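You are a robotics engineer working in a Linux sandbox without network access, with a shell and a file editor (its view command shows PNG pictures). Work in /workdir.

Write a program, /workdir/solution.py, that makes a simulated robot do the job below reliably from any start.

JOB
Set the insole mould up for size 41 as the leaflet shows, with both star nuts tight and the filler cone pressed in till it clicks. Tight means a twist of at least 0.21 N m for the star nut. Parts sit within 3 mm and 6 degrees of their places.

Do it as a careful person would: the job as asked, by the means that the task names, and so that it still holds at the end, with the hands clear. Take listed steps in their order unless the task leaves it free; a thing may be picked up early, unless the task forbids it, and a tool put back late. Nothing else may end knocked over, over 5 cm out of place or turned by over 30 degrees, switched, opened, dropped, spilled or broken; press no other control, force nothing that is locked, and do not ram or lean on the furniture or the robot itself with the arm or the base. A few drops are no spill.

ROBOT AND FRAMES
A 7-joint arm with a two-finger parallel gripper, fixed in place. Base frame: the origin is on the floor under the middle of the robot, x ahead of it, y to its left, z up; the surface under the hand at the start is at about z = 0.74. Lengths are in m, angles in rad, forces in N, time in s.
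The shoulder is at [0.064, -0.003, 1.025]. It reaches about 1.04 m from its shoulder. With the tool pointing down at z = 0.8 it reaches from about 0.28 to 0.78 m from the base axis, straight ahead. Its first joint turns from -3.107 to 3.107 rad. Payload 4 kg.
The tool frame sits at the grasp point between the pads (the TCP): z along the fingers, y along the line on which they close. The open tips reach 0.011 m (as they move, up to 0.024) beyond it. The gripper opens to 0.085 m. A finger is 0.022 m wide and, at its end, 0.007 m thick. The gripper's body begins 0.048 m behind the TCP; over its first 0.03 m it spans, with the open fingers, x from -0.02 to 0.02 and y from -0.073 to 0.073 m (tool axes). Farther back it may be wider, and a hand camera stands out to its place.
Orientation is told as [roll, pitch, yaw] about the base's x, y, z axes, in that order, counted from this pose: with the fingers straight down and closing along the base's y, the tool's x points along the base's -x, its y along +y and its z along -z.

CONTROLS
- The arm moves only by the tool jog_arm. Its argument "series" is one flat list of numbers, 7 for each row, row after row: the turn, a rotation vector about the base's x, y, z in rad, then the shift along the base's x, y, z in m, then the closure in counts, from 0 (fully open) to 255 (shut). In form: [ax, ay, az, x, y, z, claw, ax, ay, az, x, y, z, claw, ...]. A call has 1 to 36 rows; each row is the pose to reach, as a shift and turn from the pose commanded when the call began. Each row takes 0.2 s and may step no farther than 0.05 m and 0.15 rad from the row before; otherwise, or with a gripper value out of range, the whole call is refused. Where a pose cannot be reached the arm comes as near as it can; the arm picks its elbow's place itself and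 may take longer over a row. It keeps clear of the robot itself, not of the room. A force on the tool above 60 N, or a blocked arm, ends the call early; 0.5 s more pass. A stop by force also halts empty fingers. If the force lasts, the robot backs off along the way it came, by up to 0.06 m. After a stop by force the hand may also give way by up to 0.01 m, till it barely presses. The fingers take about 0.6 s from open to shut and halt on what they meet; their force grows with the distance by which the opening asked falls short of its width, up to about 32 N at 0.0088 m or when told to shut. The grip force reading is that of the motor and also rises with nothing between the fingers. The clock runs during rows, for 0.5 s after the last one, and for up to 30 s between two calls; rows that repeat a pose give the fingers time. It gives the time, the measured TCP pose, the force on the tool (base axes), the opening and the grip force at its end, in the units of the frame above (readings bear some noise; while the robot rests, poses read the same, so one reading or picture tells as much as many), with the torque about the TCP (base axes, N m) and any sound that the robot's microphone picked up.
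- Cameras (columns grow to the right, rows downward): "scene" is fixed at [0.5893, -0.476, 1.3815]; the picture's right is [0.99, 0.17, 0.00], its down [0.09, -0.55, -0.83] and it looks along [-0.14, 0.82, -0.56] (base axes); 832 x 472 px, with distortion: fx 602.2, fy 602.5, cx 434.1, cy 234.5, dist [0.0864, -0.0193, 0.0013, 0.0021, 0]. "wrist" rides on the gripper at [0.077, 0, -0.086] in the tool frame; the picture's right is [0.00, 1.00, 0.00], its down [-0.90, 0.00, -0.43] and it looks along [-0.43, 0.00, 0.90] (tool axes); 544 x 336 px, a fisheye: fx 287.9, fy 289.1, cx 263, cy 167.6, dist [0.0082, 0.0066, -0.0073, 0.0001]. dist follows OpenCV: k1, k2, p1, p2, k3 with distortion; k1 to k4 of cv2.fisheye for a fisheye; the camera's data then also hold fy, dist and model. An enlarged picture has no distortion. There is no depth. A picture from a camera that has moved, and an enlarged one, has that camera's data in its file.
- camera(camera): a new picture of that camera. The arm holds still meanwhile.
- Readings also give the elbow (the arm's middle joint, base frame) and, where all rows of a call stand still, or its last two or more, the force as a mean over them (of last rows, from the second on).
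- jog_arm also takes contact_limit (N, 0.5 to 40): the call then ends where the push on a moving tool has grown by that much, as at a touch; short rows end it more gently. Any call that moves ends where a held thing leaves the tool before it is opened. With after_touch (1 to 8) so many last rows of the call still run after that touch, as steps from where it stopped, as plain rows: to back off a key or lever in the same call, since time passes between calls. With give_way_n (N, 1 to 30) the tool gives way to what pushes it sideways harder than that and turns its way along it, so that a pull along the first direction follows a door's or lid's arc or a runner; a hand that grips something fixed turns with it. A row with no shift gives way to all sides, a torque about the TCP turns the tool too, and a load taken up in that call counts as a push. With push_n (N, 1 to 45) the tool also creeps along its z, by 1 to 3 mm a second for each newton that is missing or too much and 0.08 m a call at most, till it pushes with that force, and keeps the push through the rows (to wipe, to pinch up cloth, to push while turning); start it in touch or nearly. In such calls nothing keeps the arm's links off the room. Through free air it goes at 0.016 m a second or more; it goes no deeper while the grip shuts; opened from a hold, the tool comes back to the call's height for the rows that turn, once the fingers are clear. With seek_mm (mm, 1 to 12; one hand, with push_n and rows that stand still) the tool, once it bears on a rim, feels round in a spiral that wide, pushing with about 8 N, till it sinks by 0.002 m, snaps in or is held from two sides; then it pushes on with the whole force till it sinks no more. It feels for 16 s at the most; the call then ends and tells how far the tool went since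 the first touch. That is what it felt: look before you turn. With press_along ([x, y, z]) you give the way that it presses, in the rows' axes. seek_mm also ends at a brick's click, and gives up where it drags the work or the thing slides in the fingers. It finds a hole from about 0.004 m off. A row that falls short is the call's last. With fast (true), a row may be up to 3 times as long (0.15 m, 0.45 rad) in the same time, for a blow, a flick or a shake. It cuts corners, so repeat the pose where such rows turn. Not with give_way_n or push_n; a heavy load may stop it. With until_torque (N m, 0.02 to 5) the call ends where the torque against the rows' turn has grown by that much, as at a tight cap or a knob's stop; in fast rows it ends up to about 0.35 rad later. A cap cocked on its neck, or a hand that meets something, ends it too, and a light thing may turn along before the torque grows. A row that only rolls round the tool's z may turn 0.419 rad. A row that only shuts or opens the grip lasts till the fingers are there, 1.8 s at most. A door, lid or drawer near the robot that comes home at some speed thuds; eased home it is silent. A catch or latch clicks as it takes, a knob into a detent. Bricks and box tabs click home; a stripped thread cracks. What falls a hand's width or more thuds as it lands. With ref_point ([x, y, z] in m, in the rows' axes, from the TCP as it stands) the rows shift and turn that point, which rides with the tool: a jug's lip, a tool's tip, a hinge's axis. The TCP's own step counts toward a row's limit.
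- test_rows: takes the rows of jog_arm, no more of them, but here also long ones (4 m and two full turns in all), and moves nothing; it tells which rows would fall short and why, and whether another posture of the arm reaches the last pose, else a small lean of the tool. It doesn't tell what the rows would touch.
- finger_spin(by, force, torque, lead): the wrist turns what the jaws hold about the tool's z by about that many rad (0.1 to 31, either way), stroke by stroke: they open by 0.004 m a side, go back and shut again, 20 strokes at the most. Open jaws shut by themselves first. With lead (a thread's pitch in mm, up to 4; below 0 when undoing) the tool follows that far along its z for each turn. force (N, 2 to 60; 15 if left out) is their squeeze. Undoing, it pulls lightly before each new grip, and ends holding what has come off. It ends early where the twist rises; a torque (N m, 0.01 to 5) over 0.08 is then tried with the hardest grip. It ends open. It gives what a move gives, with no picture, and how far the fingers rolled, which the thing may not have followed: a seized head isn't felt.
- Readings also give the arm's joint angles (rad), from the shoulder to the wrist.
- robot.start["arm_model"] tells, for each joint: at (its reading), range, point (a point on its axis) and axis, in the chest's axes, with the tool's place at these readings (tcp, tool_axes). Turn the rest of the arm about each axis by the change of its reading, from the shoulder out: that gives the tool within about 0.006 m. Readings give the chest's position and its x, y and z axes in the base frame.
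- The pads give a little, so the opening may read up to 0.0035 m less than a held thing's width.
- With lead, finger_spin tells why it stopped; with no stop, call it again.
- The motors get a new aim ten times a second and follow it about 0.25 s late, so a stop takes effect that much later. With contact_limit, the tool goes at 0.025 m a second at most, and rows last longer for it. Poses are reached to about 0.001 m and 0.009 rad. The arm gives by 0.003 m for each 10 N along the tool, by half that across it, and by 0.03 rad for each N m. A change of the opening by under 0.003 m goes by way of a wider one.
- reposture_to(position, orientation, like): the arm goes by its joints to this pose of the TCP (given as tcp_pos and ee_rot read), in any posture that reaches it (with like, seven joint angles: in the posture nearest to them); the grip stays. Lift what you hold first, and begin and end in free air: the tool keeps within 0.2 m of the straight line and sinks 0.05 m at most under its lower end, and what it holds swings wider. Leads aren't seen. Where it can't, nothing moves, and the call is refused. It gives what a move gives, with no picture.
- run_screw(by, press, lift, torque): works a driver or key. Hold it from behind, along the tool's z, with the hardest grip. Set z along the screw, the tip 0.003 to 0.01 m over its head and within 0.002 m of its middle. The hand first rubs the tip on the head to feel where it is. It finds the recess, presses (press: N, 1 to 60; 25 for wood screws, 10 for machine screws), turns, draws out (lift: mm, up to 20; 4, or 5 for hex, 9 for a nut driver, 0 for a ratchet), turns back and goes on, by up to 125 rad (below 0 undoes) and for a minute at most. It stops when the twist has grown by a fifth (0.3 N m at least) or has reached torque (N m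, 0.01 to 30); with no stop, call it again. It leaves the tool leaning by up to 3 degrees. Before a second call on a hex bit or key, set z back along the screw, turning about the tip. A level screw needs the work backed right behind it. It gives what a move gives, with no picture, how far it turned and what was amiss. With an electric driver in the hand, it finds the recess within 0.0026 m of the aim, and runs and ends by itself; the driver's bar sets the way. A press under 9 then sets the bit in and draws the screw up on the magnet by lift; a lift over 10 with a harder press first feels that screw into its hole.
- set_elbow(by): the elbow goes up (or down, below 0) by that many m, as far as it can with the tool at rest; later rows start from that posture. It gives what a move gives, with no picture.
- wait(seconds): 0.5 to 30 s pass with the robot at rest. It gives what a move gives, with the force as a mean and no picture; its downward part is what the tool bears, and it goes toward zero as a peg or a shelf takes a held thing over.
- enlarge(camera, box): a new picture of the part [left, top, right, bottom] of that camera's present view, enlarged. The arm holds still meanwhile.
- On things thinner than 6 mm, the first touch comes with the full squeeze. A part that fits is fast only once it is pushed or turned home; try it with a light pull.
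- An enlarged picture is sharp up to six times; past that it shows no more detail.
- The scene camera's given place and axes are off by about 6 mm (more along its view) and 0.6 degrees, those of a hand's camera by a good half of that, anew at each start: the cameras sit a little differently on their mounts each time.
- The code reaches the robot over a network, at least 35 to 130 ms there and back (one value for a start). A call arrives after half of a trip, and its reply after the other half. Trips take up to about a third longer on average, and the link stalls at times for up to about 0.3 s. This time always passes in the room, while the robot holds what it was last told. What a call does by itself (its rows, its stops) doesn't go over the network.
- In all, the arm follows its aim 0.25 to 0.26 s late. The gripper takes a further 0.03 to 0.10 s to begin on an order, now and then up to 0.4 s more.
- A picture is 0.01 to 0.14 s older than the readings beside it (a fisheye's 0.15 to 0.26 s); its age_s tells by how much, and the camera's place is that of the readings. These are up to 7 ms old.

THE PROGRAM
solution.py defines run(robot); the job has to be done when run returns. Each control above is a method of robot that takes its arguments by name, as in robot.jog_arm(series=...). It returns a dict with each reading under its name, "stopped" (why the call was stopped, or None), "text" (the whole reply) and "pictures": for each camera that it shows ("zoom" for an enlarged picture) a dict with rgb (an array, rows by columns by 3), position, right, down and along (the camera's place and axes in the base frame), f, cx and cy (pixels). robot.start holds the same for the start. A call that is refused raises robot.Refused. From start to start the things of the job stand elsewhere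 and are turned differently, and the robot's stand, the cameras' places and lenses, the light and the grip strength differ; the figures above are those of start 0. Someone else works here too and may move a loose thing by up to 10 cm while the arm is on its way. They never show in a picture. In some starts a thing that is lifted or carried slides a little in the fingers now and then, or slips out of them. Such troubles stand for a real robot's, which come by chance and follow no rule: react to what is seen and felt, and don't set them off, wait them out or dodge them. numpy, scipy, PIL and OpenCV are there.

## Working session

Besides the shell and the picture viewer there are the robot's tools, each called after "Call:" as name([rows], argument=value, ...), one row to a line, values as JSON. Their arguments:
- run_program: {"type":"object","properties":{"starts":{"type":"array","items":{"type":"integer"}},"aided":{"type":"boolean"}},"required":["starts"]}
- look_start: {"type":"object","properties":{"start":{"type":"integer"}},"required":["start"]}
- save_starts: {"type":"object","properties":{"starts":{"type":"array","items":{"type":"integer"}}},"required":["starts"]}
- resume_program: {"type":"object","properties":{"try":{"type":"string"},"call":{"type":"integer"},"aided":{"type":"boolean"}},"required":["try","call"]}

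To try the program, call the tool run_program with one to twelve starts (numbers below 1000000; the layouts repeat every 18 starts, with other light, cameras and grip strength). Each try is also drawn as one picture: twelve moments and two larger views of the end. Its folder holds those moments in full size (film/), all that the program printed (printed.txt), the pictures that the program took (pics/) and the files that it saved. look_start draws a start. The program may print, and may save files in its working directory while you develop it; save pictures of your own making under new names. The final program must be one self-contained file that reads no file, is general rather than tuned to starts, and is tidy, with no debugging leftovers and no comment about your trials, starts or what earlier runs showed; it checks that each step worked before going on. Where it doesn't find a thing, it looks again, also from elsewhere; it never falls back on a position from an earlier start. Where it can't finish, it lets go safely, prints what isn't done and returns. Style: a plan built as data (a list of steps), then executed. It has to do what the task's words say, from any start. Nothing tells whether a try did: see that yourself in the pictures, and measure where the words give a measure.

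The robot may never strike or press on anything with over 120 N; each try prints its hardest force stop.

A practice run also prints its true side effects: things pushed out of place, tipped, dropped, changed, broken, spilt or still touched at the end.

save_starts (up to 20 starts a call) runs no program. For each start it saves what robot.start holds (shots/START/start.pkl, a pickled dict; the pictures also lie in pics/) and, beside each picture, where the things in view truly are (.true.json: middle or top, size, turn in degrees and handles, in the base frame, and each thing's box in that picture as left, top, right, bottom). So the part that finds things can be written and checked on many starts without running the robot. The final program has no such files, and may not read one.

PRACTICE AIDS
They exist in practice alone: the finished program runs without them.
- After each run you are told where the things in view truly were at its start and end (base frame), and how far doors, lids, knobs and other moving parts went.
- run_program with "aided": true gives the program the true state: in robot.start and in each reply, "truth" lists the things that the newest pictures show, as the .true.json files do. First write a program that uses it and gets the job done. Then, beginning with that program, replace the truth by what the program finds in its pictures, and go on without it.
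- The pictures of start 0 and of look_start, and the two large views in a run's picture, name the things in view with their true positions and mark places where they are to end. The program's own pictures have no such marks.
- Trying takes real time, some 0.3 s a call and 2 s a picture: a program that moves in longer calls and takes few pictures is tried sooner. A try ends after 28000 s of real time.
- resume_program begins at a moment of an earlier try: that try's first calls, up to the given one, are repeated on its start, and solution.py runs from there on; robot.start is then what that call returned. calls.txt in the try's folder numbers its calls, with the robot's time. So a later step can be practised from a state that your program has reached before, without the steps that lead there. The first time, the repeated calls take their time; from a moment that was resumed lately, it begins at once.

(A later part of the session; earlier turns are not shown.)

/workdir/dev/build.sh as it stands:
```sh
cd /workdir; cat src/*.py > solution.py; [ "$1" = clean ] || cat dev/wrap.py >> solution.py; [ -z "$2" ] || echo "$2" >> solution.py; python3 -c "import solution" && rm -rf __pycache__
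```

Call:
resume_program(try="022_start80", call=250, aided=true)

```text
start 80: the program ran to its end; ended at 862 s after 256 calls; force stops 0; side effects: none; picture: runs/027_start80/film.png
truly, at the start (base frame, m): insole mould middle [0.517, 0.353, 0.767], turned -24.0 degrees; heel core middle [0.775, 0.002, 0.747], turned 137.0 degrees; arch core middle [0.5, 0.01, 0.747], turned 143.0 degrees; gold size plug middle [0.642, -0.023, 0.765], turned -45.0 degrees; ball core middle [0.617, 0.101, 0.765], turned -45.0 degrees; toe core middle [0.617, -0.086, 0.747], turned -49.0 degrees; guide pin middle [0.709, 0.2, 0.767], turned 135.0 degrees; guide pin middle [0.78, 0.129, 0.767], turned 135.0 degrees; clear mould plate middle [0.199, 0.575, 0.783], turned 45.0 degrees; star nut middle [0.412, 0.213, 0.749], turned 116.0 degrees; star nut middle [0.319, 0.541, 0.758], turned -127.0 degrees; filler cone middle [0.432, 0.128, 0.764], turned 151.0 degrees; grey size plug middle [0.6, 0.02, 0.765], turned -45.0 degrees; mould parts board middle [0.674, 0.094, 0.749], turned -45.0 degrees
truly, at the end (base frame, m): insole mould middle [0.517, 0.353, 0.767], turned -24.0 degrees; heel core middle [0.429, 0.392, 0.761], turned 92.0 degrees; arch core middle [0.479, 0.366, 0.761], turned -24.0 degrees; gold size plug middle [0.528, 0.345, 0.761], turned -24.0 degrees; ball core middle [0.571, 0.33, 0.761], turned -24.0 degrees; toe core middle [0.615, 0.317, 0.761], turned -42.0 degrees; guide pin middle [0.376, 0.36, 0.776], turned -164.0 degrees; guide pin middle [0.618, 0.254, 0.776], turned 140.0 degrees; clear mould plate middle [0.199, 0.575, 0.783], turned 45.0 degrees; star nut middle [0.412, 0.213, 0.749], turned 116.0 degrees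; star nut middle [0.319, 0.541, 0.758], turned -127.0 degrees; filler cone middle [0.432, 0.128, 0.764], turned 151.0 degrees; mould parts board middle [0.674, 0.094, 0.749], turned -45.0 degrees; grey size plug middle [0.6, 0.02, 0.765], turned -45.0 degrees; mould leaflet middle [0.703, 0.516, 0.873], turned -42.0 degrees
['stopped', 'text', 'taken', 'truth', 'pictures']
done: the mould is set up for size 41
t=862 calls=254
```

```bash
cd /workdir; sed -n '/place guide pin/,$p' runs/027_start80/trace.txt | grep "pick \|PRINT\|make_room\|place \|put_down\|-> insert\|press" | cut -c1-150 | sed -n 1,50p; sh dev/build.sh dev "PLAN=PLAN[:4]; ATTEMPTS=3"
```

```text
 565 #80 place guide pin
 565 #80  make_room guide pin(448.0 373.4 764.0 y63.1 t90.0)
 565 #80   pick arch core(478.5 366.0 761.0 y-23.8 t0.0) Move(c0.65 w21 lean>0 goal(508.0 188.0 747.0 y-23.8 t0.0))
 581 #89    -> pick True
 581 #89   put_down (508.0 188.0 747.0 y-23.8 t0.0)
 609 #104  pick guide pin(449.7 372.7 764.0 y62.9 t90.0) Move(c7.53 w18 lean>0 goal(304.0 380.0 745.0 y62.9 t90.0))
 627 #113   -> pick False
 642 #121  pick guide pin(446.5 375.8 763.9 y-157.4 t90.0) Move(c7.85 w10 lean>30 goal(304.0 380.0 745.0 y22.6 t90.0))
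 670 #133   -> pick True
 670 #133  put_down (304.0 380.0 745.0 y22.6 t90.0)
 686 #143  place arch core
 699 #150   pick arch core(508.1 188.2 747.0 y-24.1 t0.0) Move(c0.55 w21 lean>0 goal(478.8 365.7 761.0 y-23.9 t0.0))
 714 #161    -> pick True
 717 #163     fit mould_is_in_place mould s0.77 d [ 0.2 -0.3 -0. ] [-0.  -0.  -0.1] err[ -0.   -0.5 -27. ] y-24 t0
 717 #163     -> mould_is_in_place True
 722 #167    press (478.9 365.5 761.0 y-23.9 t0.0) 0.0050
 725 #168     -> press 0.0000
 725 #168    -> insert (479.2 365.6 761.0 y-23.9 t0.0)
 741 #178  pick guide pin(304.5 380.6 744.2 y23.3 t88.1) Move(c5.07 w10 lean>51 goal(375.9 360.6 776.5 y96.1 t0.0))
 757 #188   -> pick True
 774 #192    fit mould_is_in_place mould s0.82 d [-0.1 -1.1  0. ] [ 0.   0.  -0.1] err[ -0.3  -1.3 -27. ] y-24 t0
 774 #192    -> mould_is_in_place True
 781 #199   press (375.8 360.2 776.5 y96.1 t0.0) 0.0150
 786 #200    -> press -0.0002
 786 #200   -> insert (376.0 360.6 776.5 y96.1 t0.0)
 811 #214 place guide pin
 811 #214  pick guide pin(779.7 129.5 767.5 y0.1 t0.0) Move(c0.39 w10 lean>5 goal(617.2 253.6 776.5 y6.1 t0.0))
 828 #225   -> pick True
 831 #227    fit mould_is_in_place mould s0.96 d [0.5 0.8 0. ] [ 0.   0.  -0.1] err[  0.3   0.6 -27. ] y-24 t0
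 831 #227    -> mould_is_in_place True
 838 #234   press (617.6 253.6 776.5 y6.1 t0.0) 0.0150
 845 #236    -> press -0.0004
 845 #236   -> insert (617.7 254.0 776.5 y6.1 t0.0)
 861 #253 PRINT done: the mould is set up for size 41
```

Call:
resume_program(try="022_start84", call=147, aided=true)

```text
start 84: the program ran to its end; ended at 712 s after 226 calls; force stops 0; side effects: none; picture: runs/028_start84/film.png
truly, at the start (base frame, m): insole mould middle [0.467, 0.359, 0.767], turned -45.0 degrees; heel core middle [0.356, 0.283, 0.747], turned -73.0 degrees; arch core middle [0.755, 0.183, 0.765], turned -36.0 degrees; gold size plug middle [0.593, 0.002, 0.765], turned -44.0 degrees; ball core middle [0.566, 0.125, 0.765], turned -44.0 degrees; toe core middle [0.777, 0.095, 0.747], turned -49.0 degrees; guide pin middle [0.655, 0.226, 0.767], turned 136.0 degrees; guide pin middle [0.727, 0.157, 0.767], turned 136.0 degrees; clear mould plate middle [0.16, 0.623, 0.783], turned 35.0 degrees; star nut middle [0.453, 0.551, 0.749], turned -92.0 degrees; star nut middle [0.585, 0.436, 0.749], turned 143.0 degrees; filler cone middle [0.698, -0.038, 0.764], turned -97.0 degrees; mould lid board middle [0.184, 0.588, 0.751], turned -55.0 degrees
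truly, at the end (base frame, m): insole mould middle [0.467, 0.359, 0.767], turned -45.0 degrees; heel core middle [0.399, 0.427, 0.761], turned -17.0 degrees; arch core middle [0.436, 0.386, 0.761], turned -45.0 degrees; gold size plug middle [0.475, 0.348, 0.761], turned -45.0 degrees; ball core middle [0.566, 0.125, 0.765], turned -44.0 degrees; toe core middle [0.777, 0.095, 0.747], turned -49.0 degrees; guide pin middle [0.655, 0.226, 0.767], turned 136.0 degrees; guide pin middle [0.728, 0.157, 0.767], turned 136.0 degrees; clear mould plate middle [0.16, 0.623, 0.783], turned 35.0 degrees; star nut middle [0.453, 0.551, 0.749], turned -92.0 degrees; star nut middle [0.585, 0.436, 0.749], turned 143.0 degrees; filler cone middle [0.698, -0.038, 0.764], turned -97.0 degrees; mould leaflet middle [0.663, 0.562, 0.873], turned -48.0 degrees; mould parts board middle [0.622, 0.119, 0.749], turned -44.0 degrees; grey size plug middle [0.55, 0.043, 0.765], turned -44.0 degrees; mould lid board middle [0.184, 0.588, 0.751], turned -55.0 degrees
['stopped', 'text', 'taken', 'truth', 'pictures']
setback: the hand met something on its way
done: the mould is set up for size 41
t=712 calls=224
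```

Call:
resume_program(try="022_start88", call=63, aided=true)

```text
start 88: the program ran to its end; ended at 391 s after 155 calls; force stops 0; side effects: none; picture: runs/029_start88/film.png
truly, at the start (base frame, m): insole mould middle [0.471, 0.425, 0.767], turned -42.0 degrees; heel core middle [0.783, 0.173, 0.747], turned 66.0 degrees; arch core middle [0.757, 0.324, 0.747], turned 169.0 degrees; gold size plug middle [0.607, 0.083, 0.765], turned -45.0 degrees; ball core middle [0.582, 0.207, 0.765], turned -45.0 degrees; toe core middle [0.486, 0.222, 0.747], turned 122.0 degrees; guide pin middle [0.674, 0.306, 0.767], turned 135.0 degrees; guide pin middle [0.745, 0.235, 0.767], turned 135.0 degrees; clear mould plate middle [0.183, 0.667, 0.783], turned 49.0 degrees; star nut middle [0.386, 0.272, 0.749], turned -36.0 degrees; star nut middle [0.308, 0.403, 0.749], turned 164.0 degrees; filler cone middle [0.577, 0.493, 0.764], turned 47.0 degrees; mould lid board middle [0.215, 0.64, 0.751], turned -41.0 degrees
truly, at the end (base frame, m): insole mould middle [0.471, 0.425, 0.767], turned -42.0 degrees; heel core middle [0.4, 0.489, 0.761], turned -2.0 degrees; arch core middle [0.439, 0.449, 0.761], turned -41.0 degrees; gold size plug middle [0.479, 0.413, 0.761], turned -42.0 degrees; ball core middle [0.582, 0.207, 0.765], turned -45.0 degrees; toe core middle [0.486, 0.222, 0.747], turned 122.0 degrees; guide pin middle [0.674, 0.306, 0.767], turned 135.0 degrees; guide pin middle [0.745, 0.235, 0.767], turned 135.0 degrees; clear mould plate middle [0.183, 0.667, 0.783], turned 49.0 degrees; star nut middle [0.386, 0.272, 0.749], turned -36.0 degrees; star nut middle [0.308, 0.403, 0.749], turned 164.0 degrees; filler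 cone middle [0.577, 0.493, 0.764], turned 47.0 degrees; mould leaflet middle [0.656, 0.624, 0.873], turned -48.0 degrees; mould parts board middle [0.639, 0.2, 0.749], turned -45.0 degrees; grey size plug middle [0.564, 0.126, 0.765], turned -45.0 degrees; mould lid board middle [0.215, 0.64, 0.751], turned -41.0 degrees
['stopped', 'text', 'taken', 'truth', 'pictures']
done: the mould is set up for size 41
t=391 calls=153
```

```bash
cd /workdir; grep -B12 -A3 "hand met" runs/028_start84/trace.txt | grep "pick\|\*\|PRINT" | cut -c1-230; grep "pick size" runs/028_start84/trace.txt | cut -c1-160; rm -rf runs/02[3-9]*/pics runs/02[3-9]*/film; sh dev/build.sh clean; cp -r src src_030
```

```text
 625 #178  pick size plug 41(547.7 200.7 747.0 y-52.2 t0.0) Move(c5.89 w18 lean>5 goal(474.7 347.6 761.0 y-45.1 t0.0))
 634 #183   * jog_arm {'contact_limit': 6} stopped in row 3: the force on the tool changed by as much as was asked; the commanded pos  [544.1 204.  793.7] F [-0.6, -0.3, 1.7] w22.5
 634 #183 PRINT setback: the hand met something on its way
 625 #178  pick size plug 41(547.7 200.7 747.0 y-52.2 t0.0) Move(c5.89 w18 lean>5 goal(474.7 347.6 761.0 y-45.1 t0.0))
 647 #190  pick size plug 41(548.1 200.0 747.0 y-52.9 t0.0) Move(c6.36 w18 lean>20 goal(474.7 347.6 761.0 y-45.1 t0.0))
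```

Call:
run_program(starts=[100,101,102,103,104,105,106,107,108,109,110,111])

```text
start 100: the program ran to its end; ended at 914 s after 367 calls; force stops 0; side effects: none; picture: runs/030_start100/film.png
truly, at the start (base frame, m): insole mould middle [0.457, 0.441, 0.767], turned -44.0 degrees; heel core middle [0.775, 0.143, 0.747], turned -136.0 degrees; arch core middle [0.655, 0.429, 0.747], turned -72.0 degrees; gold size plug middle [0.594, 0.071, 0.765], turned -43.0 degrees; ball core middle [0.566, 0.194, 0.765], turned -43.0 degrees; toe core middle [0.709, 0.156, 0.765], turned 176.0 degrees; guide pin middle [0.654, 0.296, 0.767], turned 137.0 degrees; guide pin middle [0.727, 0.227, 0.767], turned 137.0 degrees; clear mould plate middle [0.145, 0.726, 0.769], turned 119.0 degrees; star nut middle [0.305, 0.4, 0.749], turned 43.0 degrees; star nut middle [0.242, 0.512, 0.758], turned -51.0 degrees; filler cone middle [0.361, 0.276, 0.764], turned 177.0 degrees; grey size plug middle [0.55, 0.112, 0.765], turned -43.0 degrees; mould parts board middle [0.622, 0.188, 0.749], turned -43.0 degrees
truly, at the end (base frame, m): insole mould middle [0.457, 0.441, 0.767], turned -44.0 degrees; heel core middle [0.387, 0.507, 0.761], turned -120.0 degrees; arch core middle [0.425, 0.466, 0.761], turned -44.0 degrees; gold size plug middle [0.465, 0.429, 0.761], turned -44.0 degrees; ball core middle [0.5, 0.401, 0.761], turned -43.0 degrees; toe core middle [0.537, 0.374, 0.761], turned 171.0 degrees; guide pin middle [0.327, 0.496, 0.776], turned 147.0 degrees; guide pin middle [0.518, 0.313, 0.776], turned 136.0 degrees; clear mould plate middle [0.457, 0.44, 0.789], turned -44.0 degrees; star nut middle [0.417, 0.4, 0.788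], turned -1.0 degrees; star nut middle [0.496, 0.482, 0.788], turned -67.0 degrees; filler cone middle [0.514, 0.38, 0.795], turned 180.0 degrees; mould parts board middle [0.622, 0.188, 0.749], turned -43.0 degrees; mould leaflet middle [0.676, 0.619, 0.873], turned -40.0 degrees; grey size plug middle [0.55, 0.112, 0.765], turned -43.0 degrees; mould lid board middle [0.215, 0.629, 0.751], turned -41.0 degrees
done: the mould is set up for size 41

start 101: the program ran to its end; ended at 1044 s after 419 calls; force stops 0; side effects: none; picture: runs/030_start101/film.png
truly, at the start (base frame, m): insole mould middle [0.455, 0.377, 0.767], turned -42.0 degrees; heel core middle [0.38, 0.204, 0.747], turned -140.0 degrees; arch core middle [0.681, 0.177, 0.765], turned -29.0 degrees; gold size plug middle [0.588, 0.008, 0.765], turned -49.0 degrees; ball core middle [0.572, 0.133, 0.765], turned -49.0 degrees; toe core middle [0.309, 0.303, 0.747], turned 46.0 degrees; guide pin middle [0.671, 0.225, 0.767], turned 131.0 degrees; guide pin middle [0.736, 0.15, 0.767], turned 131.0 degrees; clear mould plate middle [0.182, 0.604, 0.783], turned 43.0 degrees; star nut middle [0.284, 0.383, 0.749], turned 11.0 degrees; star nut middle [0.218, 0.328, 0.749], turned -25.0 degrees; filler cone middle [0.848, 0.239, 0.764], turned -91.0 degrees; mould lid board middle [0.21, 0.574, 0.751], turned -47.0 degrees
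truly, at the end (base frame, m): insole mould middle [0.455, 0.378, 0.767], turned -42.0 degrees; heel core middle [0.384, 0.442, 0.761], turned 131.0 degrees; arch core middle [0.423, 0.402, 0.761], turned -42.0 degrees; gold size plug middle [0.463, 0.366, 0.761], turned -43.0 degrees; ball core middle [0.499, 0.338, 0.761], turned -42.0 degrees; toe core middle [0.536, 0.313, 0.761], turned 53.0 degrees; guide pin middle [0.324, 0.43, 0.776], turned 131.0 degrees; guide pin middle [0.519, 0.252, 0.776], turned 130.0 degrees; clear mould plate middle [0.455, 0.378, 0.789], turned -42.0 degrees; star nut middle [0.417, 0.335, 0.788], turned -52.0 degrees; star nut middle [0.493, 0.42, 0.788], turned -69.0 degrees; filler cone middle [0.513, 0.319, 0.795], turned -91.0 degrees; mould parts board middle [0.628, 0.122, 0.749], turned -49.0 degrees; mould leaflet middle [0.608, 0.593, 0.873], turned -49.0 degrees; grey size plug middle [0.549, 0.053, 0.765], turned -49.0 degrees; mould lid board middle [0.21, 0.574, 0.751], turned -47.0 degrees
done: the mould is set up for size 41

start 102: the program ran to its end; ended at 877 s after 336 calls; force stops 0; side effects: none; picture: runs/030_start102/film.png
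truly, at the start (base frame, m): insole mould middle [0.467, 0.359, 0.767], turned -45.0 degrees; heel core middle [0.356, 0.283, 0.747], turned -73.0 degrees; arch core middle [0.755, 0.183, 0.765], turned -36.0 degrees; gold size plug middle [0.593, 0.002, 0.765], turned -44.0 degrees; ball core middle [0.566, 0.125, 0.765], turned -44.0 degrees; toe core middle [0.777, 0.095, 0.747], turned -49.0 degrees; guide pin middle [0.655, 0.226, 0.767], turned 136.0 degrees; guide pin middle [0.727, 0.157, 0.767], turned 136.0 degrees; clear mould plate middle [0.16, 0.623, 0.783], turned 35.0 degrees; star nut middle [0.453, 0.551, 0.749], turned -92.0 degrees; star nut middle [0.585, 0.436, 0.749], turned 143.0 degrees; filler cone middle [0.698, -0.038, 0.764], turned -97.0 degrees; grey size plug middle [0.55, 0.043, 0.765], turned -44.0 degrees; mould parts board middle [0.622, 0.119, 0.749], turned -44.0 degrees
truly, at the end (base frame, m): insole mould middle [0.467, 0.36, 0.767], turned -45.0 degrees; heel core middle [0.399, 0.427, 0.761], turned -16.0 degrees; arch core middle [0.436, 0.386, 0.761], turned -45.0 degrees; gold size plug middle [0.475, 0.347, 0.761], turned -45.0 degrees; ball core middle [0.509, 0.318, 0.761], turned -45.0 degrees; toe core middle [0.546, 0.291, 0.761], turned -51.0 degrees; guide pin middle [0.338, 0.418, 0.776], turned 133.0 degrees; guide pin middle [0.525, 0.231, 0.776], turned 135.0 degrees; clear mould plate middle [0.467, 0.361, 0.789], turned -45.0 degrees; star nut middle [0.507, 0.4, 0.788], turned -127.0 degrees; star nut middle [0.427, 0.319, 0.788], turned 118.0 degrees; filler cone middle [0.523, 0.299, 0.795], turned -95.0 degrees; mould parts board middle [0.622, 0.119, 0.749], turned -44.0 degrees; grey size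 plug middle [0.55, 0.043, 0.765], turned -44.0 degrees; mould leaflet middle [0.663, 0.562, 0.873], turned -48.0 degrees
done: the mould is set up for size 41

start 103: the program ran to its end; ended at 990 s after 363 calls; force stops 0; side effects: none; picture: runs/030_start103/film.png
truly, at the start (base frame, m): insole mould middle [0.495, 0.39, 0.767], turned -47.0 degrees; heel core middle [0.654, 0.392, 0.747], turned 0.0 degrees; arch core middle [0.752, 0.301, 0.747], turned -31.0 degrees; gold size plug middle [0.633, 0.049, 0.765], turned -43.0 degrees; ball core middle [0.604, 0.172, 0.765], turned -43.0 degrees; toe core middle [0.423, 0.177, 0.747], turned 84.0 degrees; guide pin middle [0.692, 0.274, 0.767], turned 137.0 degrees; guide pin middle [0.765, 0.206, 0.767], turned 137.0 degrees; clear mould plate middle [0.225, 0.627, 0.783], turned 39.0 degrees; star nut middle [0.37, 0.31, 0.749], turned -151.0 degrees; star nut middle [0.283, 0.512, 0.758], turned 12.0 degrees; filler cone middle [0.839, 0.269, 0.755], turned 167.0 degrees; grey size plug middle [0.589, 0.09, 0.765], turned -43.0 degrees; mould parts board middle [0.66, 0.167, 0.749], turned -43.0 degrees
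truly, at the end (base frame, m): insole mould middle [0.495, 0.39, 0.767], turned -47.0 degrees; heel core middle [0.429, 0.46, 0.761], turned -59.0 degrees; arch core middle [0.465, 0.416, 0.761], turned -48.0 degrees; gold size plug middle [0.502, 0.377, 0.761], turned -47.0 degrees; ball core middle [0.536, 0.348, 0.761], turned -47.0 degrees; toe core middle [0.571, 0.318, 0.761], turned 85.0 degrees; guide pin middle [0.368, 0.452, 0.776], turned 143.0 degrees; guide pin middle [0.549, 0.259, 0.776], turned 130.0 degrees; clear mould plate middle [0.495, 0.389, 0.789], turned -47.0 degrees; star nut middle [0.453, 0.351, 0.788], turned 171.0 degrees; star nut middle [0.536, 0.429, 0.788], turned -12.0 degrees; filler cone middle [0.549, 0.325, 0.795], turned 80.0 degrees; mould leaflet middle [0.726, 0.567, 0.873], turned -55.0 degrees; mould parts board middle [0.66, 0.167, 0.749], turned -43.0 degrees; grey size plug middle [0.589, 0.09, 0.765], turned -43.0 degrees; mould lid board middle [0.252, 0.594, 0.751], turned -51.0 degrees
done: the mould is set up for size 41

start 104: the program ran to its end; ended at 1045 s after 452 calls; force stops 0; side effects: none; picture: runs/030_start104/film.png
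truly, at the start (base frame, m): insole mould middle [0.364, 0.478, 0.767], turned -137.0 degrees; heel core middle [0.371, 0.221, 0.747], turned -101.0 degrees; arch core middle [0.8, 0.296, 0.747], turned -80.0 degrees; gold size plug middle [0.607, 0.083, 0.765], turned -45.0 degrees; ball core middle [0.582, 0.207, 0.765], turned -45.0 degrees; toe core middle [0.332, 0.29, 0.747], turned -21.0 degrees; guide pin middle [0.674, 0.306, 0.767], turned 135.0 degrees; guide pin middle [0.745, 0.235, 0.767], turned 135.0 degrees; clear mould plate middle [0.188, 0.665, 0.783], turned 45.0 degrees; star nut middle [0.553, 0.419, 0.749], turned -27.0 degrees; star nut middle [0.266, 0.56, 0.758], turned 160.0 degrees; filler cone middle [0.403, 0.324, 0.764], turned 164.0 degrees; grey size plug middle [0.564, 0.126, 0.765], turned -45.0 degrees; mould parts board middle [0.639, 0.2, 0.749], turned -45.0 degrees
truly, at the end (base frame, m): insole mould middle [0.363, 0.478, 0.767], turned -137.0 degrees; heel core middle [0.433, 0.544, 0.761], turned -151.0 degrees; arch core middle [0.39, 0.508, 0.761], turned -137.0 degrees; gold size plug middle [0.351, 0.471, 0.761], turned -137.0 degrees; ball core middle [0.321, 0.437, 0.761], turned 43.0 degrees; toe core middle [0.292, 0.402, 0.761], turned -23.0 degrees; guide pin middle [0.425, 0.606, 0.776], turned 107.0 degrees; guide pin middle [0.233, 0.425, 0.776], turned 129.0 degrees; clear mould plate middle [0.363, 0.48, 0.789], turned -137.0 degrees; star nut middle [0.402, 0.437, 0.788], turned -36.0 degrees; star nut middle [0.324, 0.52, 0.788], turned 143.0 degrees; filler cone middle [0.3, 0.426, 0.795], turned 161.0 degrees; mould lid board middle [0.218, 0.635, 0.751], turned -45.0 degrees; mould leaflet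 middle [0.668, 0.61, 0.873], turned -44.0 degrees; grey size plug middle [0.564, 0.126, 0.765], turned -45.0 degrees; mould parts board middle [0.639, 0.2, 0.749], turned -45.0 degrees
done: the mould is set up for size 41

start 105: the program ran to its end; ended at 974 s after 405 calls; force stops 0; side effects: none; picture: runs/030_start105/film.png
truly, at the start (base frame, m): insole mould middle [0.387, 0.459, 0.767], turned 59.0 degrees; heel core middle [0.436, 0.178, 0.754], turned -46.0 degrees; arch core middle [0.527, 0.076, 0.751], turned 12.0 degrees; gold size plug middle [0.571, 0.119, 0.765], turned -45.0 degrees; ball core middle [0.547, 0.243, 0.765], turned -45.0 degrees; toe core middle [0.706, 0.151, 0.747], turned 66.0 degrees; guide pin middle [0.639, 0.342, 0.767], turned 135.0 degrees; guide pin middle [0.709, 0.271, 0.767], turned 135.0 degrees; clear mould plate middle [0.176, 0.683, 0.783], turned 48.0 degrees; star nut middle [0.341, 0.699, 0.758], turned -53.0 degrees; star nut middle [0.17, 0.498, 0.758], turned -61.0 degrees; filler cone middle [0.483, 0.321, 0.764], turned -152.0 degrees; grey size plug middle [0.529, 0.161, 0.765], turned -45.0 degrees; mould parts board middle [0.603, 0.235, 0.749], turned -45.0 degrees
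truly, at the end (base frame, m): insole mould middle [0.387, 0.459, 0.767], turned 59.0 degrees; heel core middle [0.337, 0.377, 0.761], turned -91.0 degrees; arch core middle [0.369, 0.423, 0.761], turned 58.0 degrees; gold size plug middle [0.397, 0.469, 0.761], turned 59.0 degrees; ball core middle [0.417, 0.51, 0.761], turned -122.0 degrees; toe core middle [0.435, 0.551, 0.761], turned 61.0 degrees; guide pin middle [0.361, 0.321, 0.776], turned 137.0 degrees; guide pin middle [0.499, 0.545, 0.776], turned 130.0 degrees; clear mould plate middle [0.388, 0.459, 0.789], turned 58.0 degrees; star nut middle [0.338, 0.488, 0.788], turned -81.0 degrees; star nut middle [0.436, 0.429, 0.788], turned -81.0 degrees; filler cone middle [0.435, 0.528, 0.795], turned -154.0 degrees; mould leaflet middle [0.62, 0.663, 0.873], turned -49.0 degrees; mould lid board middle [0.207, 0.655, 0.751], turned -42.0 degrees; mould parts board middle [0.603, 0.235, 0.749], turned -45.0 degrees; grey size plug middle [0.529, 0.161, 0.765], turned -45.0 degrees
done: the mould is set up for size 41

start 106: the program ran to its end; ended at 937 s after 352 calls; force stops 0; side effects: none; picture: runs/030_start106/film.png
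truly, at the start (base frame, m): insole mould middle [0.471, 0.425, 0.767], turned -42.0 degrees; heel core middle [0.783, 0.173, 0.747], turned 66.0 degrees; arch core middle [0.757, 0.324, 0.747], turned 169.0 degrees; gold size plug middle [0.607, 0.083, 0.765], turned -45.0 degrees; ball core middle [0.582, 0.207, 0.765], turned -45.0 degrees; toe core middle [0.486, 0.222, 0.747], turned 122.0 degrees; guide pin middle [0.674, 0.306, 0.767], turned 135.0 degrees; guide pin middle [0.745, 0.235, 0.767], turned 135.0 degrees; clear mould plate middle [0.183, 0.667, 0.783], turned 49.0 degrees; star nut middle [0.386, 0.272, 0.749], turned -36.0 degrees; star nut middle [0.308, 0.403, 0.749], turned 164.0 degrees; filler cone middle [0.577, 0.493, 0.764], turned 47.0 degrees; grey size plug middle [0.564, 0.126, 0.765], turned -45.0 degrees; mould parts board middle [0.639, 0.2, 0.749], turned -45.0 degrees
truly, at the end (base frame, m): insole mould middle [0.471, 0.425, 0.767], turned -42.0 degrees; heel core middle [0.399, 0.489, 0.761], turned 155.0 degrees; arch core middle [0.439, 0.449, 0.761], turned -41.0 degrees; gold size plug middle [0.479, 0.413, 0.761], turned -42.0 degrees; ball core middle [0.515, 0.386, 0.761], turned -42.0 degrees; toe core middle [0.553, 0.361, 0.761], turned 129.0 degrees; guide pin middle [0.34, 0.476, 0.776], turned 149.0 degrees; guide pin middle [0.536, 0.299, 0.776], turned 134.0 degrees; clear mould plate middle [0.472, 0.425, 0.789], turned -42.0 degrees; star nut middle [0.433, 0.382, 0.788], turned -61.0 degrees; star nut middle [0.509, 0.467, 0.788], turned 119.0 degrees; filler cone middle [0.531, 0.366, 0.795], turned 58.0 degrees; mould parts board middle [0.639, 0.2, 0.749], turned -45.0 degrees; grey size plug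 middle [0.564, 0.126, 0.765], turned -45.0 degrees; mould leaflet middle [0.656, 0.624, 0.873], turned -48.0 degrees
done: the mould is set up for size 41

start 107: the program ran to its end; ended at 929 s after 380 calls; force stops 0; side effects: none; picture: runs/030_start107/film.png
truly, at the start (base frame, m): insole mould middle [0.486, 0.386, 0.767], turned -47.0 degrees; heel core middle [0.675, 0.38, 0.747], turned -160.0 degrees; arch core middle [0.676, -0.033, 0.747], turned -112.0 degrees; gold size plug middle [0.617, 0.048, 0.765], turned -48.0 degrees; ball core middle [0.599, 0.172, 0.765], turned -48.0 degrees; toe core middle [0.357, 0.32, 0.747], turned -116.0 degrees; guide pin middle [0.695, 0.267, 0.767], turned 132.0 degrees; guide pin middle [0.762, 0.193, 0.767], turned 132.0 degrees; clear mould plate middle [0.233, 0.593, 0.769], turned 141.0 degrees; star nut middle [0.233, 0.429, 0.758], turned 22.0 degrees; star nut middle [0.468, 0.212, 0.749], turned 152.0 degrees; filler cone middle [0.864, 0.134, 0.764], turned 76.0 degrees; grey size plug middle [0.577, 0.092, 0.765], turned -48.0 degrees; mould parts board middle [0.655, 0.163, 0.749], turned -48.0 degrees
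truly, at the end (base frame, m): insole mould middle [0.486, 0.386, 0.767], turned -47.0 degrees; heel core middle [0.42, 0.456, 0.761], turned 170.0 degrees; arch core middle [0.456, 0.413, 0.761], turned -47.0 degrees; gold size plug middle [0.493, 0.374, 0.761], turned -47.0 degrees; ball core middle [0.527, 0.344, 0.761], turned -47.0 degrees; toe core middle [0.562, 0.316, 0.761], turned -122.0 degrees; guide pin middle [0.359, 0.448, 0.776], turned 129.0 degrees; guide pin middle [0.54, 0.256, 0.776], turned 122.0 degrees; clear mould plate middle [0.485, 0.386, 0.789], turned -47.0 degrees; star nut middle [0.527, 0.425, 0.788], turned -11.0 degrees; star nut middle [0.445, 0.347, 0.788], turned 109.0 degrees; filler cone middle [0.539, 0.323, 0.795], turned 75.0 degrees; mould parts board middle [0.655, 0.163, 0.749], turned -48.0 degrees; grey size plug middle [0.577, 0.092, 0.765], turned -48.0 degrees; mould leaflet middle [0.673, 0.623, 0.873], turned -51.0 degrees; mould lid board middle [0.257, 0.609, 0.751], turned -43.0 degrees
done: the mould is set up for size 41

start 108: the program ran to its end; ended at 869 s after 333 calls; force stops 0; side effects: none; picture: runs/030_start108/film.png
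truly, at the start (base frame, m): insole mould middle [0.426, 0.403, 0.767], turned -72.0 degrees; heel core middle [0.686, 0.071, 0.747], turned 24.0 degrees; arch core middle [0.806, 0.274, 0.747], turned 42.0 degrees; gold size plug middle [0.607, 0.083, 0.765], turned -45.0 degrees; ball core middle [0.582, 0.207, 0.765], turned -45.0 degrees; toe core middle [0.706, 0.247, 0.765], turned -152.0 degrees; guide pin middle [0.674, 0.306, 0.767], turned 135.0 degrees; guide pin middle [0.745, 0.235, 0.767], turned 135.0 degrees; clear mould plate middle [0.164, 0.685, 0.783], turned 45.0 degrees; star nut middle [0.179, 0.544, 0.758], turned -87.0 degrees; star nut middle [0.592, 0.476, 0.749], turned -64.0 degrees; filler cone middle [0.805, 0.144, 0.764], turned 7.0 degrees; mould lid board middle [0.194, 0.656, 0.751], turned -45.0 degrees
truly, at the end (base frame, m): insole mould middle [0.426, 0.403, 0.767], turned -72.0 degrees; heel core middle [0.396, 0.494, 0.761], turned 70.0 degrees; arch core middle [0.41, 0.44, 0.761], turned -72.0 degrees; gold size plug middle [0.427, 0.389, 0.761], turned -72.0 degrees; ball core middle [0.445, 0.348, 0.761], turned -72.0 degrees; toe core middle [0.465, 0.306, 0.761], turned -147.0 degrees; guide pin middle [0.337, 0.513, 0.776], turned 137.0 degrees; guide pin middle [0.419, 0.262, 0.776], turned 137.0 degrees; clear mould plate middle [0.425, 0.404, 0.789], turned -72.0 degrees; star nut middle [0.48, 0.421, 0.788], turned -92.0 degrees; star nut middle [0.372, 0.385, 0.788], turned -89.0 degrees; filler cone middle [0.447, 0.323, 0.795], turned 9.0 degrees; grey size plug middle [0.564, 0.126, 0.765], turned -45.0 degrees; mould parts board middle [0.639, 0.2, 0.749], turned -45.0 degrees; mould leaflet middle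 [0.655, 0.621, 0.873], turned -45.0 degrees
done: the mould is set up for size 41

start 109: the program ran to its end; ended at 1124 s after 484 calls; force stops 0; side effects: none; picture: runs/030_start109/film.png
truly, at the start (base frame, m): insole mould middle [0.4, 0.369, 0.767], turned -137.0 degrees; heel core middle [0.577, 0.365, 0.747], turned 63.0 degrees; arch core middle [0.681, 0.103, 0.747], turned -70.0 degrees; gold size plug middle [0.528, 0.074, 0.765], turned -45.0 degrees; ball core middle [0.502, 0.198, 0.765], turned -45.0 degrees; toe core middle [0.702, 0.209, 0.765], turned 8.0 degrees; guide pin middle [0.594, 0.297, 0.767], turned 135.0 degrees; guide pin middle [0.665, 0.227, 0.767], turned 135.0 degrees; clear mould plate middle [0.055, 0.728, 0.768], turned -44.0 degrees; star nut middle [0.266, 0.525, 0.749], turned 26.0 degrees; star nut middle [0.189, 0.419, 0.749], turned -125.0 degrees; filler cone middle [0.655, 0.368, 0.755], turned -56.0 degrees; grey size plug middle [0.485, 0.116, 0.765], turned -45.0 degrees; mould parts board middle [0.559, 0.191, 0.749], turned -45.0 degrees; mould lid board middle [0.147, 0.635, 0.751], turned -45.0 degrees
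truly, at the end (base frame, m): insole mould middle [0.4, 0.369, 0.767], turned -137.0 degrees; heel core middle [0.47, 0.434, 0.761], turned 91.0 degrees; arch core middle [0.427, 0.398, 0.761], turned 43.0 degrees; gold size plug middle [0.388, 0.362, 0.761], turned -137.0 degrees; ball core middle [0.357, 0.328, 0.761], turned 42.0 degrees; toe core middle [0.328, 0.293, 0.761], turned 5.0 degrees; guide pin middle [0.463, 0.495, 0.776], turned 128.0 degrees; guide pin middle [0.269, 0.316, 0.776], turned 113.0 degrees; clear mould plate middle [0.4, 0.37, 0.789], turned -137.0 degrees; star nut middle [0.361, 0.411, 0.788], turned 29.0 degrees; star nut middle [0.438, 0.327, 0.788], turned -160.0 degrees; filler cone middle [0.336, 0.316, 0.795], turned 104.0 degrees; grey size plug middle [0.485, 0.116, 0.765], turned -45.0 degrees; mould parts board middle [0.559, 0.191, 0.749], turned -45.0 degrees; mould leaflet middle [0.629, 0.593, 0.873], turned -34.0 degrees; mould lid board middle [0.147, 0.635, 0.751], turned -45.0 degrees
setback: the arch core left the fingers
done: the mould is set up for size 41

start 110: the program ran to its end; ended at 976 s after 389 calls; force stops 0; side effects: none; picture: runs/030_start110/film.png
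truly, at the start (base frame, m): insole mould middle [0.481, 0.51, 0.767], turned -32.0 degrees; heel core middle [0.75, 0.168, 0.747], turned -8.0 degrees; arch core middle [0.636, 0.097, 0.747], turned 123.0 degrees; gold size plug middle [0.607, 0.154, 0.765], turned -45.0 degrees; ball core middle [0.582, 0.278, 0.765], turned -45.0 degrees; toe core middle [0.676, 0.156, 0.747], turned 17.0 degrees; guide pin middle [0.674, 0.377, 0.767], turned 135.0 degrees; guide pin middle [0.745, 0.306, 0.767], turned 135.0 degrees; clear mould plate middle [0.156, 0.725, 0.783], turned 45.0 degrees; star nut middle [0.197, 0.507, 0.749], turned 129.0 degrees; star nut middle [0.365, 0.351, 0.749], turned -103.0 degrees; filler cone middle [0.839, 0.246, 0.764], turned 52.0 degrees; grey size plug middle [0.564, 0.197, 0.765], turned -45.0 degrees; mould parts board middle [0.639, 0.271, 0.749], turned -45.0 degrees
truly, at the end (base frame, m): insole mould middle [0.481, 0.51, 0.767], turned -32.0 degrees; heel core middle [0.399, 0.56, 0.761], turned -41.0 degrees; arch core middle [0.444, 0.528, 0.761], turned 148.0 degrees; gold size plug middle [0.491, 0.5, 0.761], turned -32.0 degrees; ball core middle [0.531, 0.48, 0.761], turned -32.0 degrees; toe core middle [0.573, 0.461, 0.761], turned -118.0 degrees; guide pin middle [0.342, 0.537, 0.776], turned 134.0 degrees; guide pin middle [0.566, 0.398, 0.776], turned 134.0 degrees; clear mould plate middle [0.481, 0.509, 0.789], turned -32.0 degrees; star nut middle [0.511, 0.558, 0.788], turned 70.0 degrees; star nut middle [0.451, 0.462, 0.788], turned -111.0 degrees; filler cone middle [0.55, 0.462, 0.795], turned 48.0 degrees; mould leaflet middle [0.704, 0.662, 0.873], turned -48.0 degrees; mould parts board middle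 [0.639, 0.271, 0.749], turned -45.0 degrees; grey size plug middle [0.564, 0.197, 0.765], turned -45.0 degrees
done: the mould is set up for size 41

start 111: the program ran to its end; ended at 869 s after 332 calls; force stops 0; side effects: none; picture: runs/030_start111/film.png
truly, at the start (base frame, m): insole mould middle [0.443, 0.536, 0.767], turned 137.0 degrees; heel core middle [0.76, 0.332, 0.765], turned -68.0 degrees; arch core middle [0.34, 0.34, 0.747], turned 153.0 degrees; gold size plug middle [0.566, 0.194, 0.765], turned -47.0 degrees; ball core middle [0.545, 0.318, 0.765], turned -47.0 degrees; toe core middle [0.293, 0.526, 0.747], turned 130.0 degrees; guide pin middle [0.641, 0.414, 0.767], turned 133.0 degrees; guide pin middle [0.709, 0.341, 0.767], turned 133.0 degrees; clear mould plate middle [0.171, 0.769, 0.783], turned 43.0 degrees; star nut middle [0.225, 0.606, 0.758], turned -109.0 degrees; star nut middle [0.269, 0.661, 0.758], turned 176.0 degrees; filler cone middle [0.75, 0.234, 0.764], turned -117.0 degrees; grey size plug middle [0.525, 0.238, 0.765], turned -47.0 degrees; mould parts board middle [0.602, 0.309, 0.749], turned -47.0 degrees
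truly, at the end (base frame, m): insole mould middle [0.443, 0.536, 0.767], turned 137.0 degrees; heel core middle [0.513, 0.47, 0.761], turned -51.0 degrees; arch core middle [0.475, 0.511, 0.761], turned 137.0 degrees; gold size plug middle [0.435, 0.548, 0.761], turned 136.0 degrees; ball core middle [0.399, 0.576, 0.761], turned -44.0 degrees; toe core middle [0.363, 0.602, 0.761], turned 131.0 degrees; guide pin middle [0.573, 0.482, 0.776], turned 126.0 degrees; guide pin middle [0.381, 0.663, 0.776], turned 163.0 degrees; clear mould plate middle [0.442, 0.535, 0.789], turned 137.0 degrees; star nut middle [0.404, 0.494, 0.788], turned -123.0 degrees; star nut middle [0.482, 0.578, 0.788], turned 119.0 degrees; filler cone middle [0.385, 0.595, 0.795], turned -124.0 degrees; mould leaflet middle [0.587, 0.774, 0.873], turned -51.0 degrees; mould lid board middle [0.2, 0.738, 0.751], turned -47.0 degrees; mould parts board middle [0.602, 0.309, 0.749], turned -47.0 degrees; grey size plug middle [0.525, 0.238, 0.765], turned -47.0 degrees
done: the mould is set up for size 41
```

```bash
cd /workdir; ls; wc -l src/*.py solution.py; cat dev/build.sh; diff -rq src src_030; ls runs | tail -30
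```

```text
dev
pics
runs
shots
solution.py
src
src_018
src_020
src_021
src_022
src_030
start0
trace.txt
   154 src/10_geometry.py
   261 src/20_things.py
   214 src/30_arm.py
   195 src/40_camera.py
   143 src/50_vision.py
    72 src/60_bench.py
   318 src/70_world.py
    60 src/75_pilot.py
   258 src/80_finder.py
   318 src/85_worker.py
    51 src/90_plan.py
  2044 solution.py
  4088 total
cd /workdir; cat src/*.py > solution.py; [ "$1" = clean ] || cat dev/wrap.py >> solution.py; [ -z "$2" ] || echo "$2" >> solution.py; python3 -c "import solution" && rm -rf __pycache__
021_start88
022_start72
022_start73
022_start74
022_start75
022_start77
022_start78
022_start80
022_start84
022_start87
022_start88
023_start78
024_start78
025_start78
026_start78
027_start80
028_start84
029_start88
030_start100
030_start101
030_start102
030_start103
030_start104
030_start105
030_start106
030_start107
030_start108
030_start109
030_start110
030_start111
```

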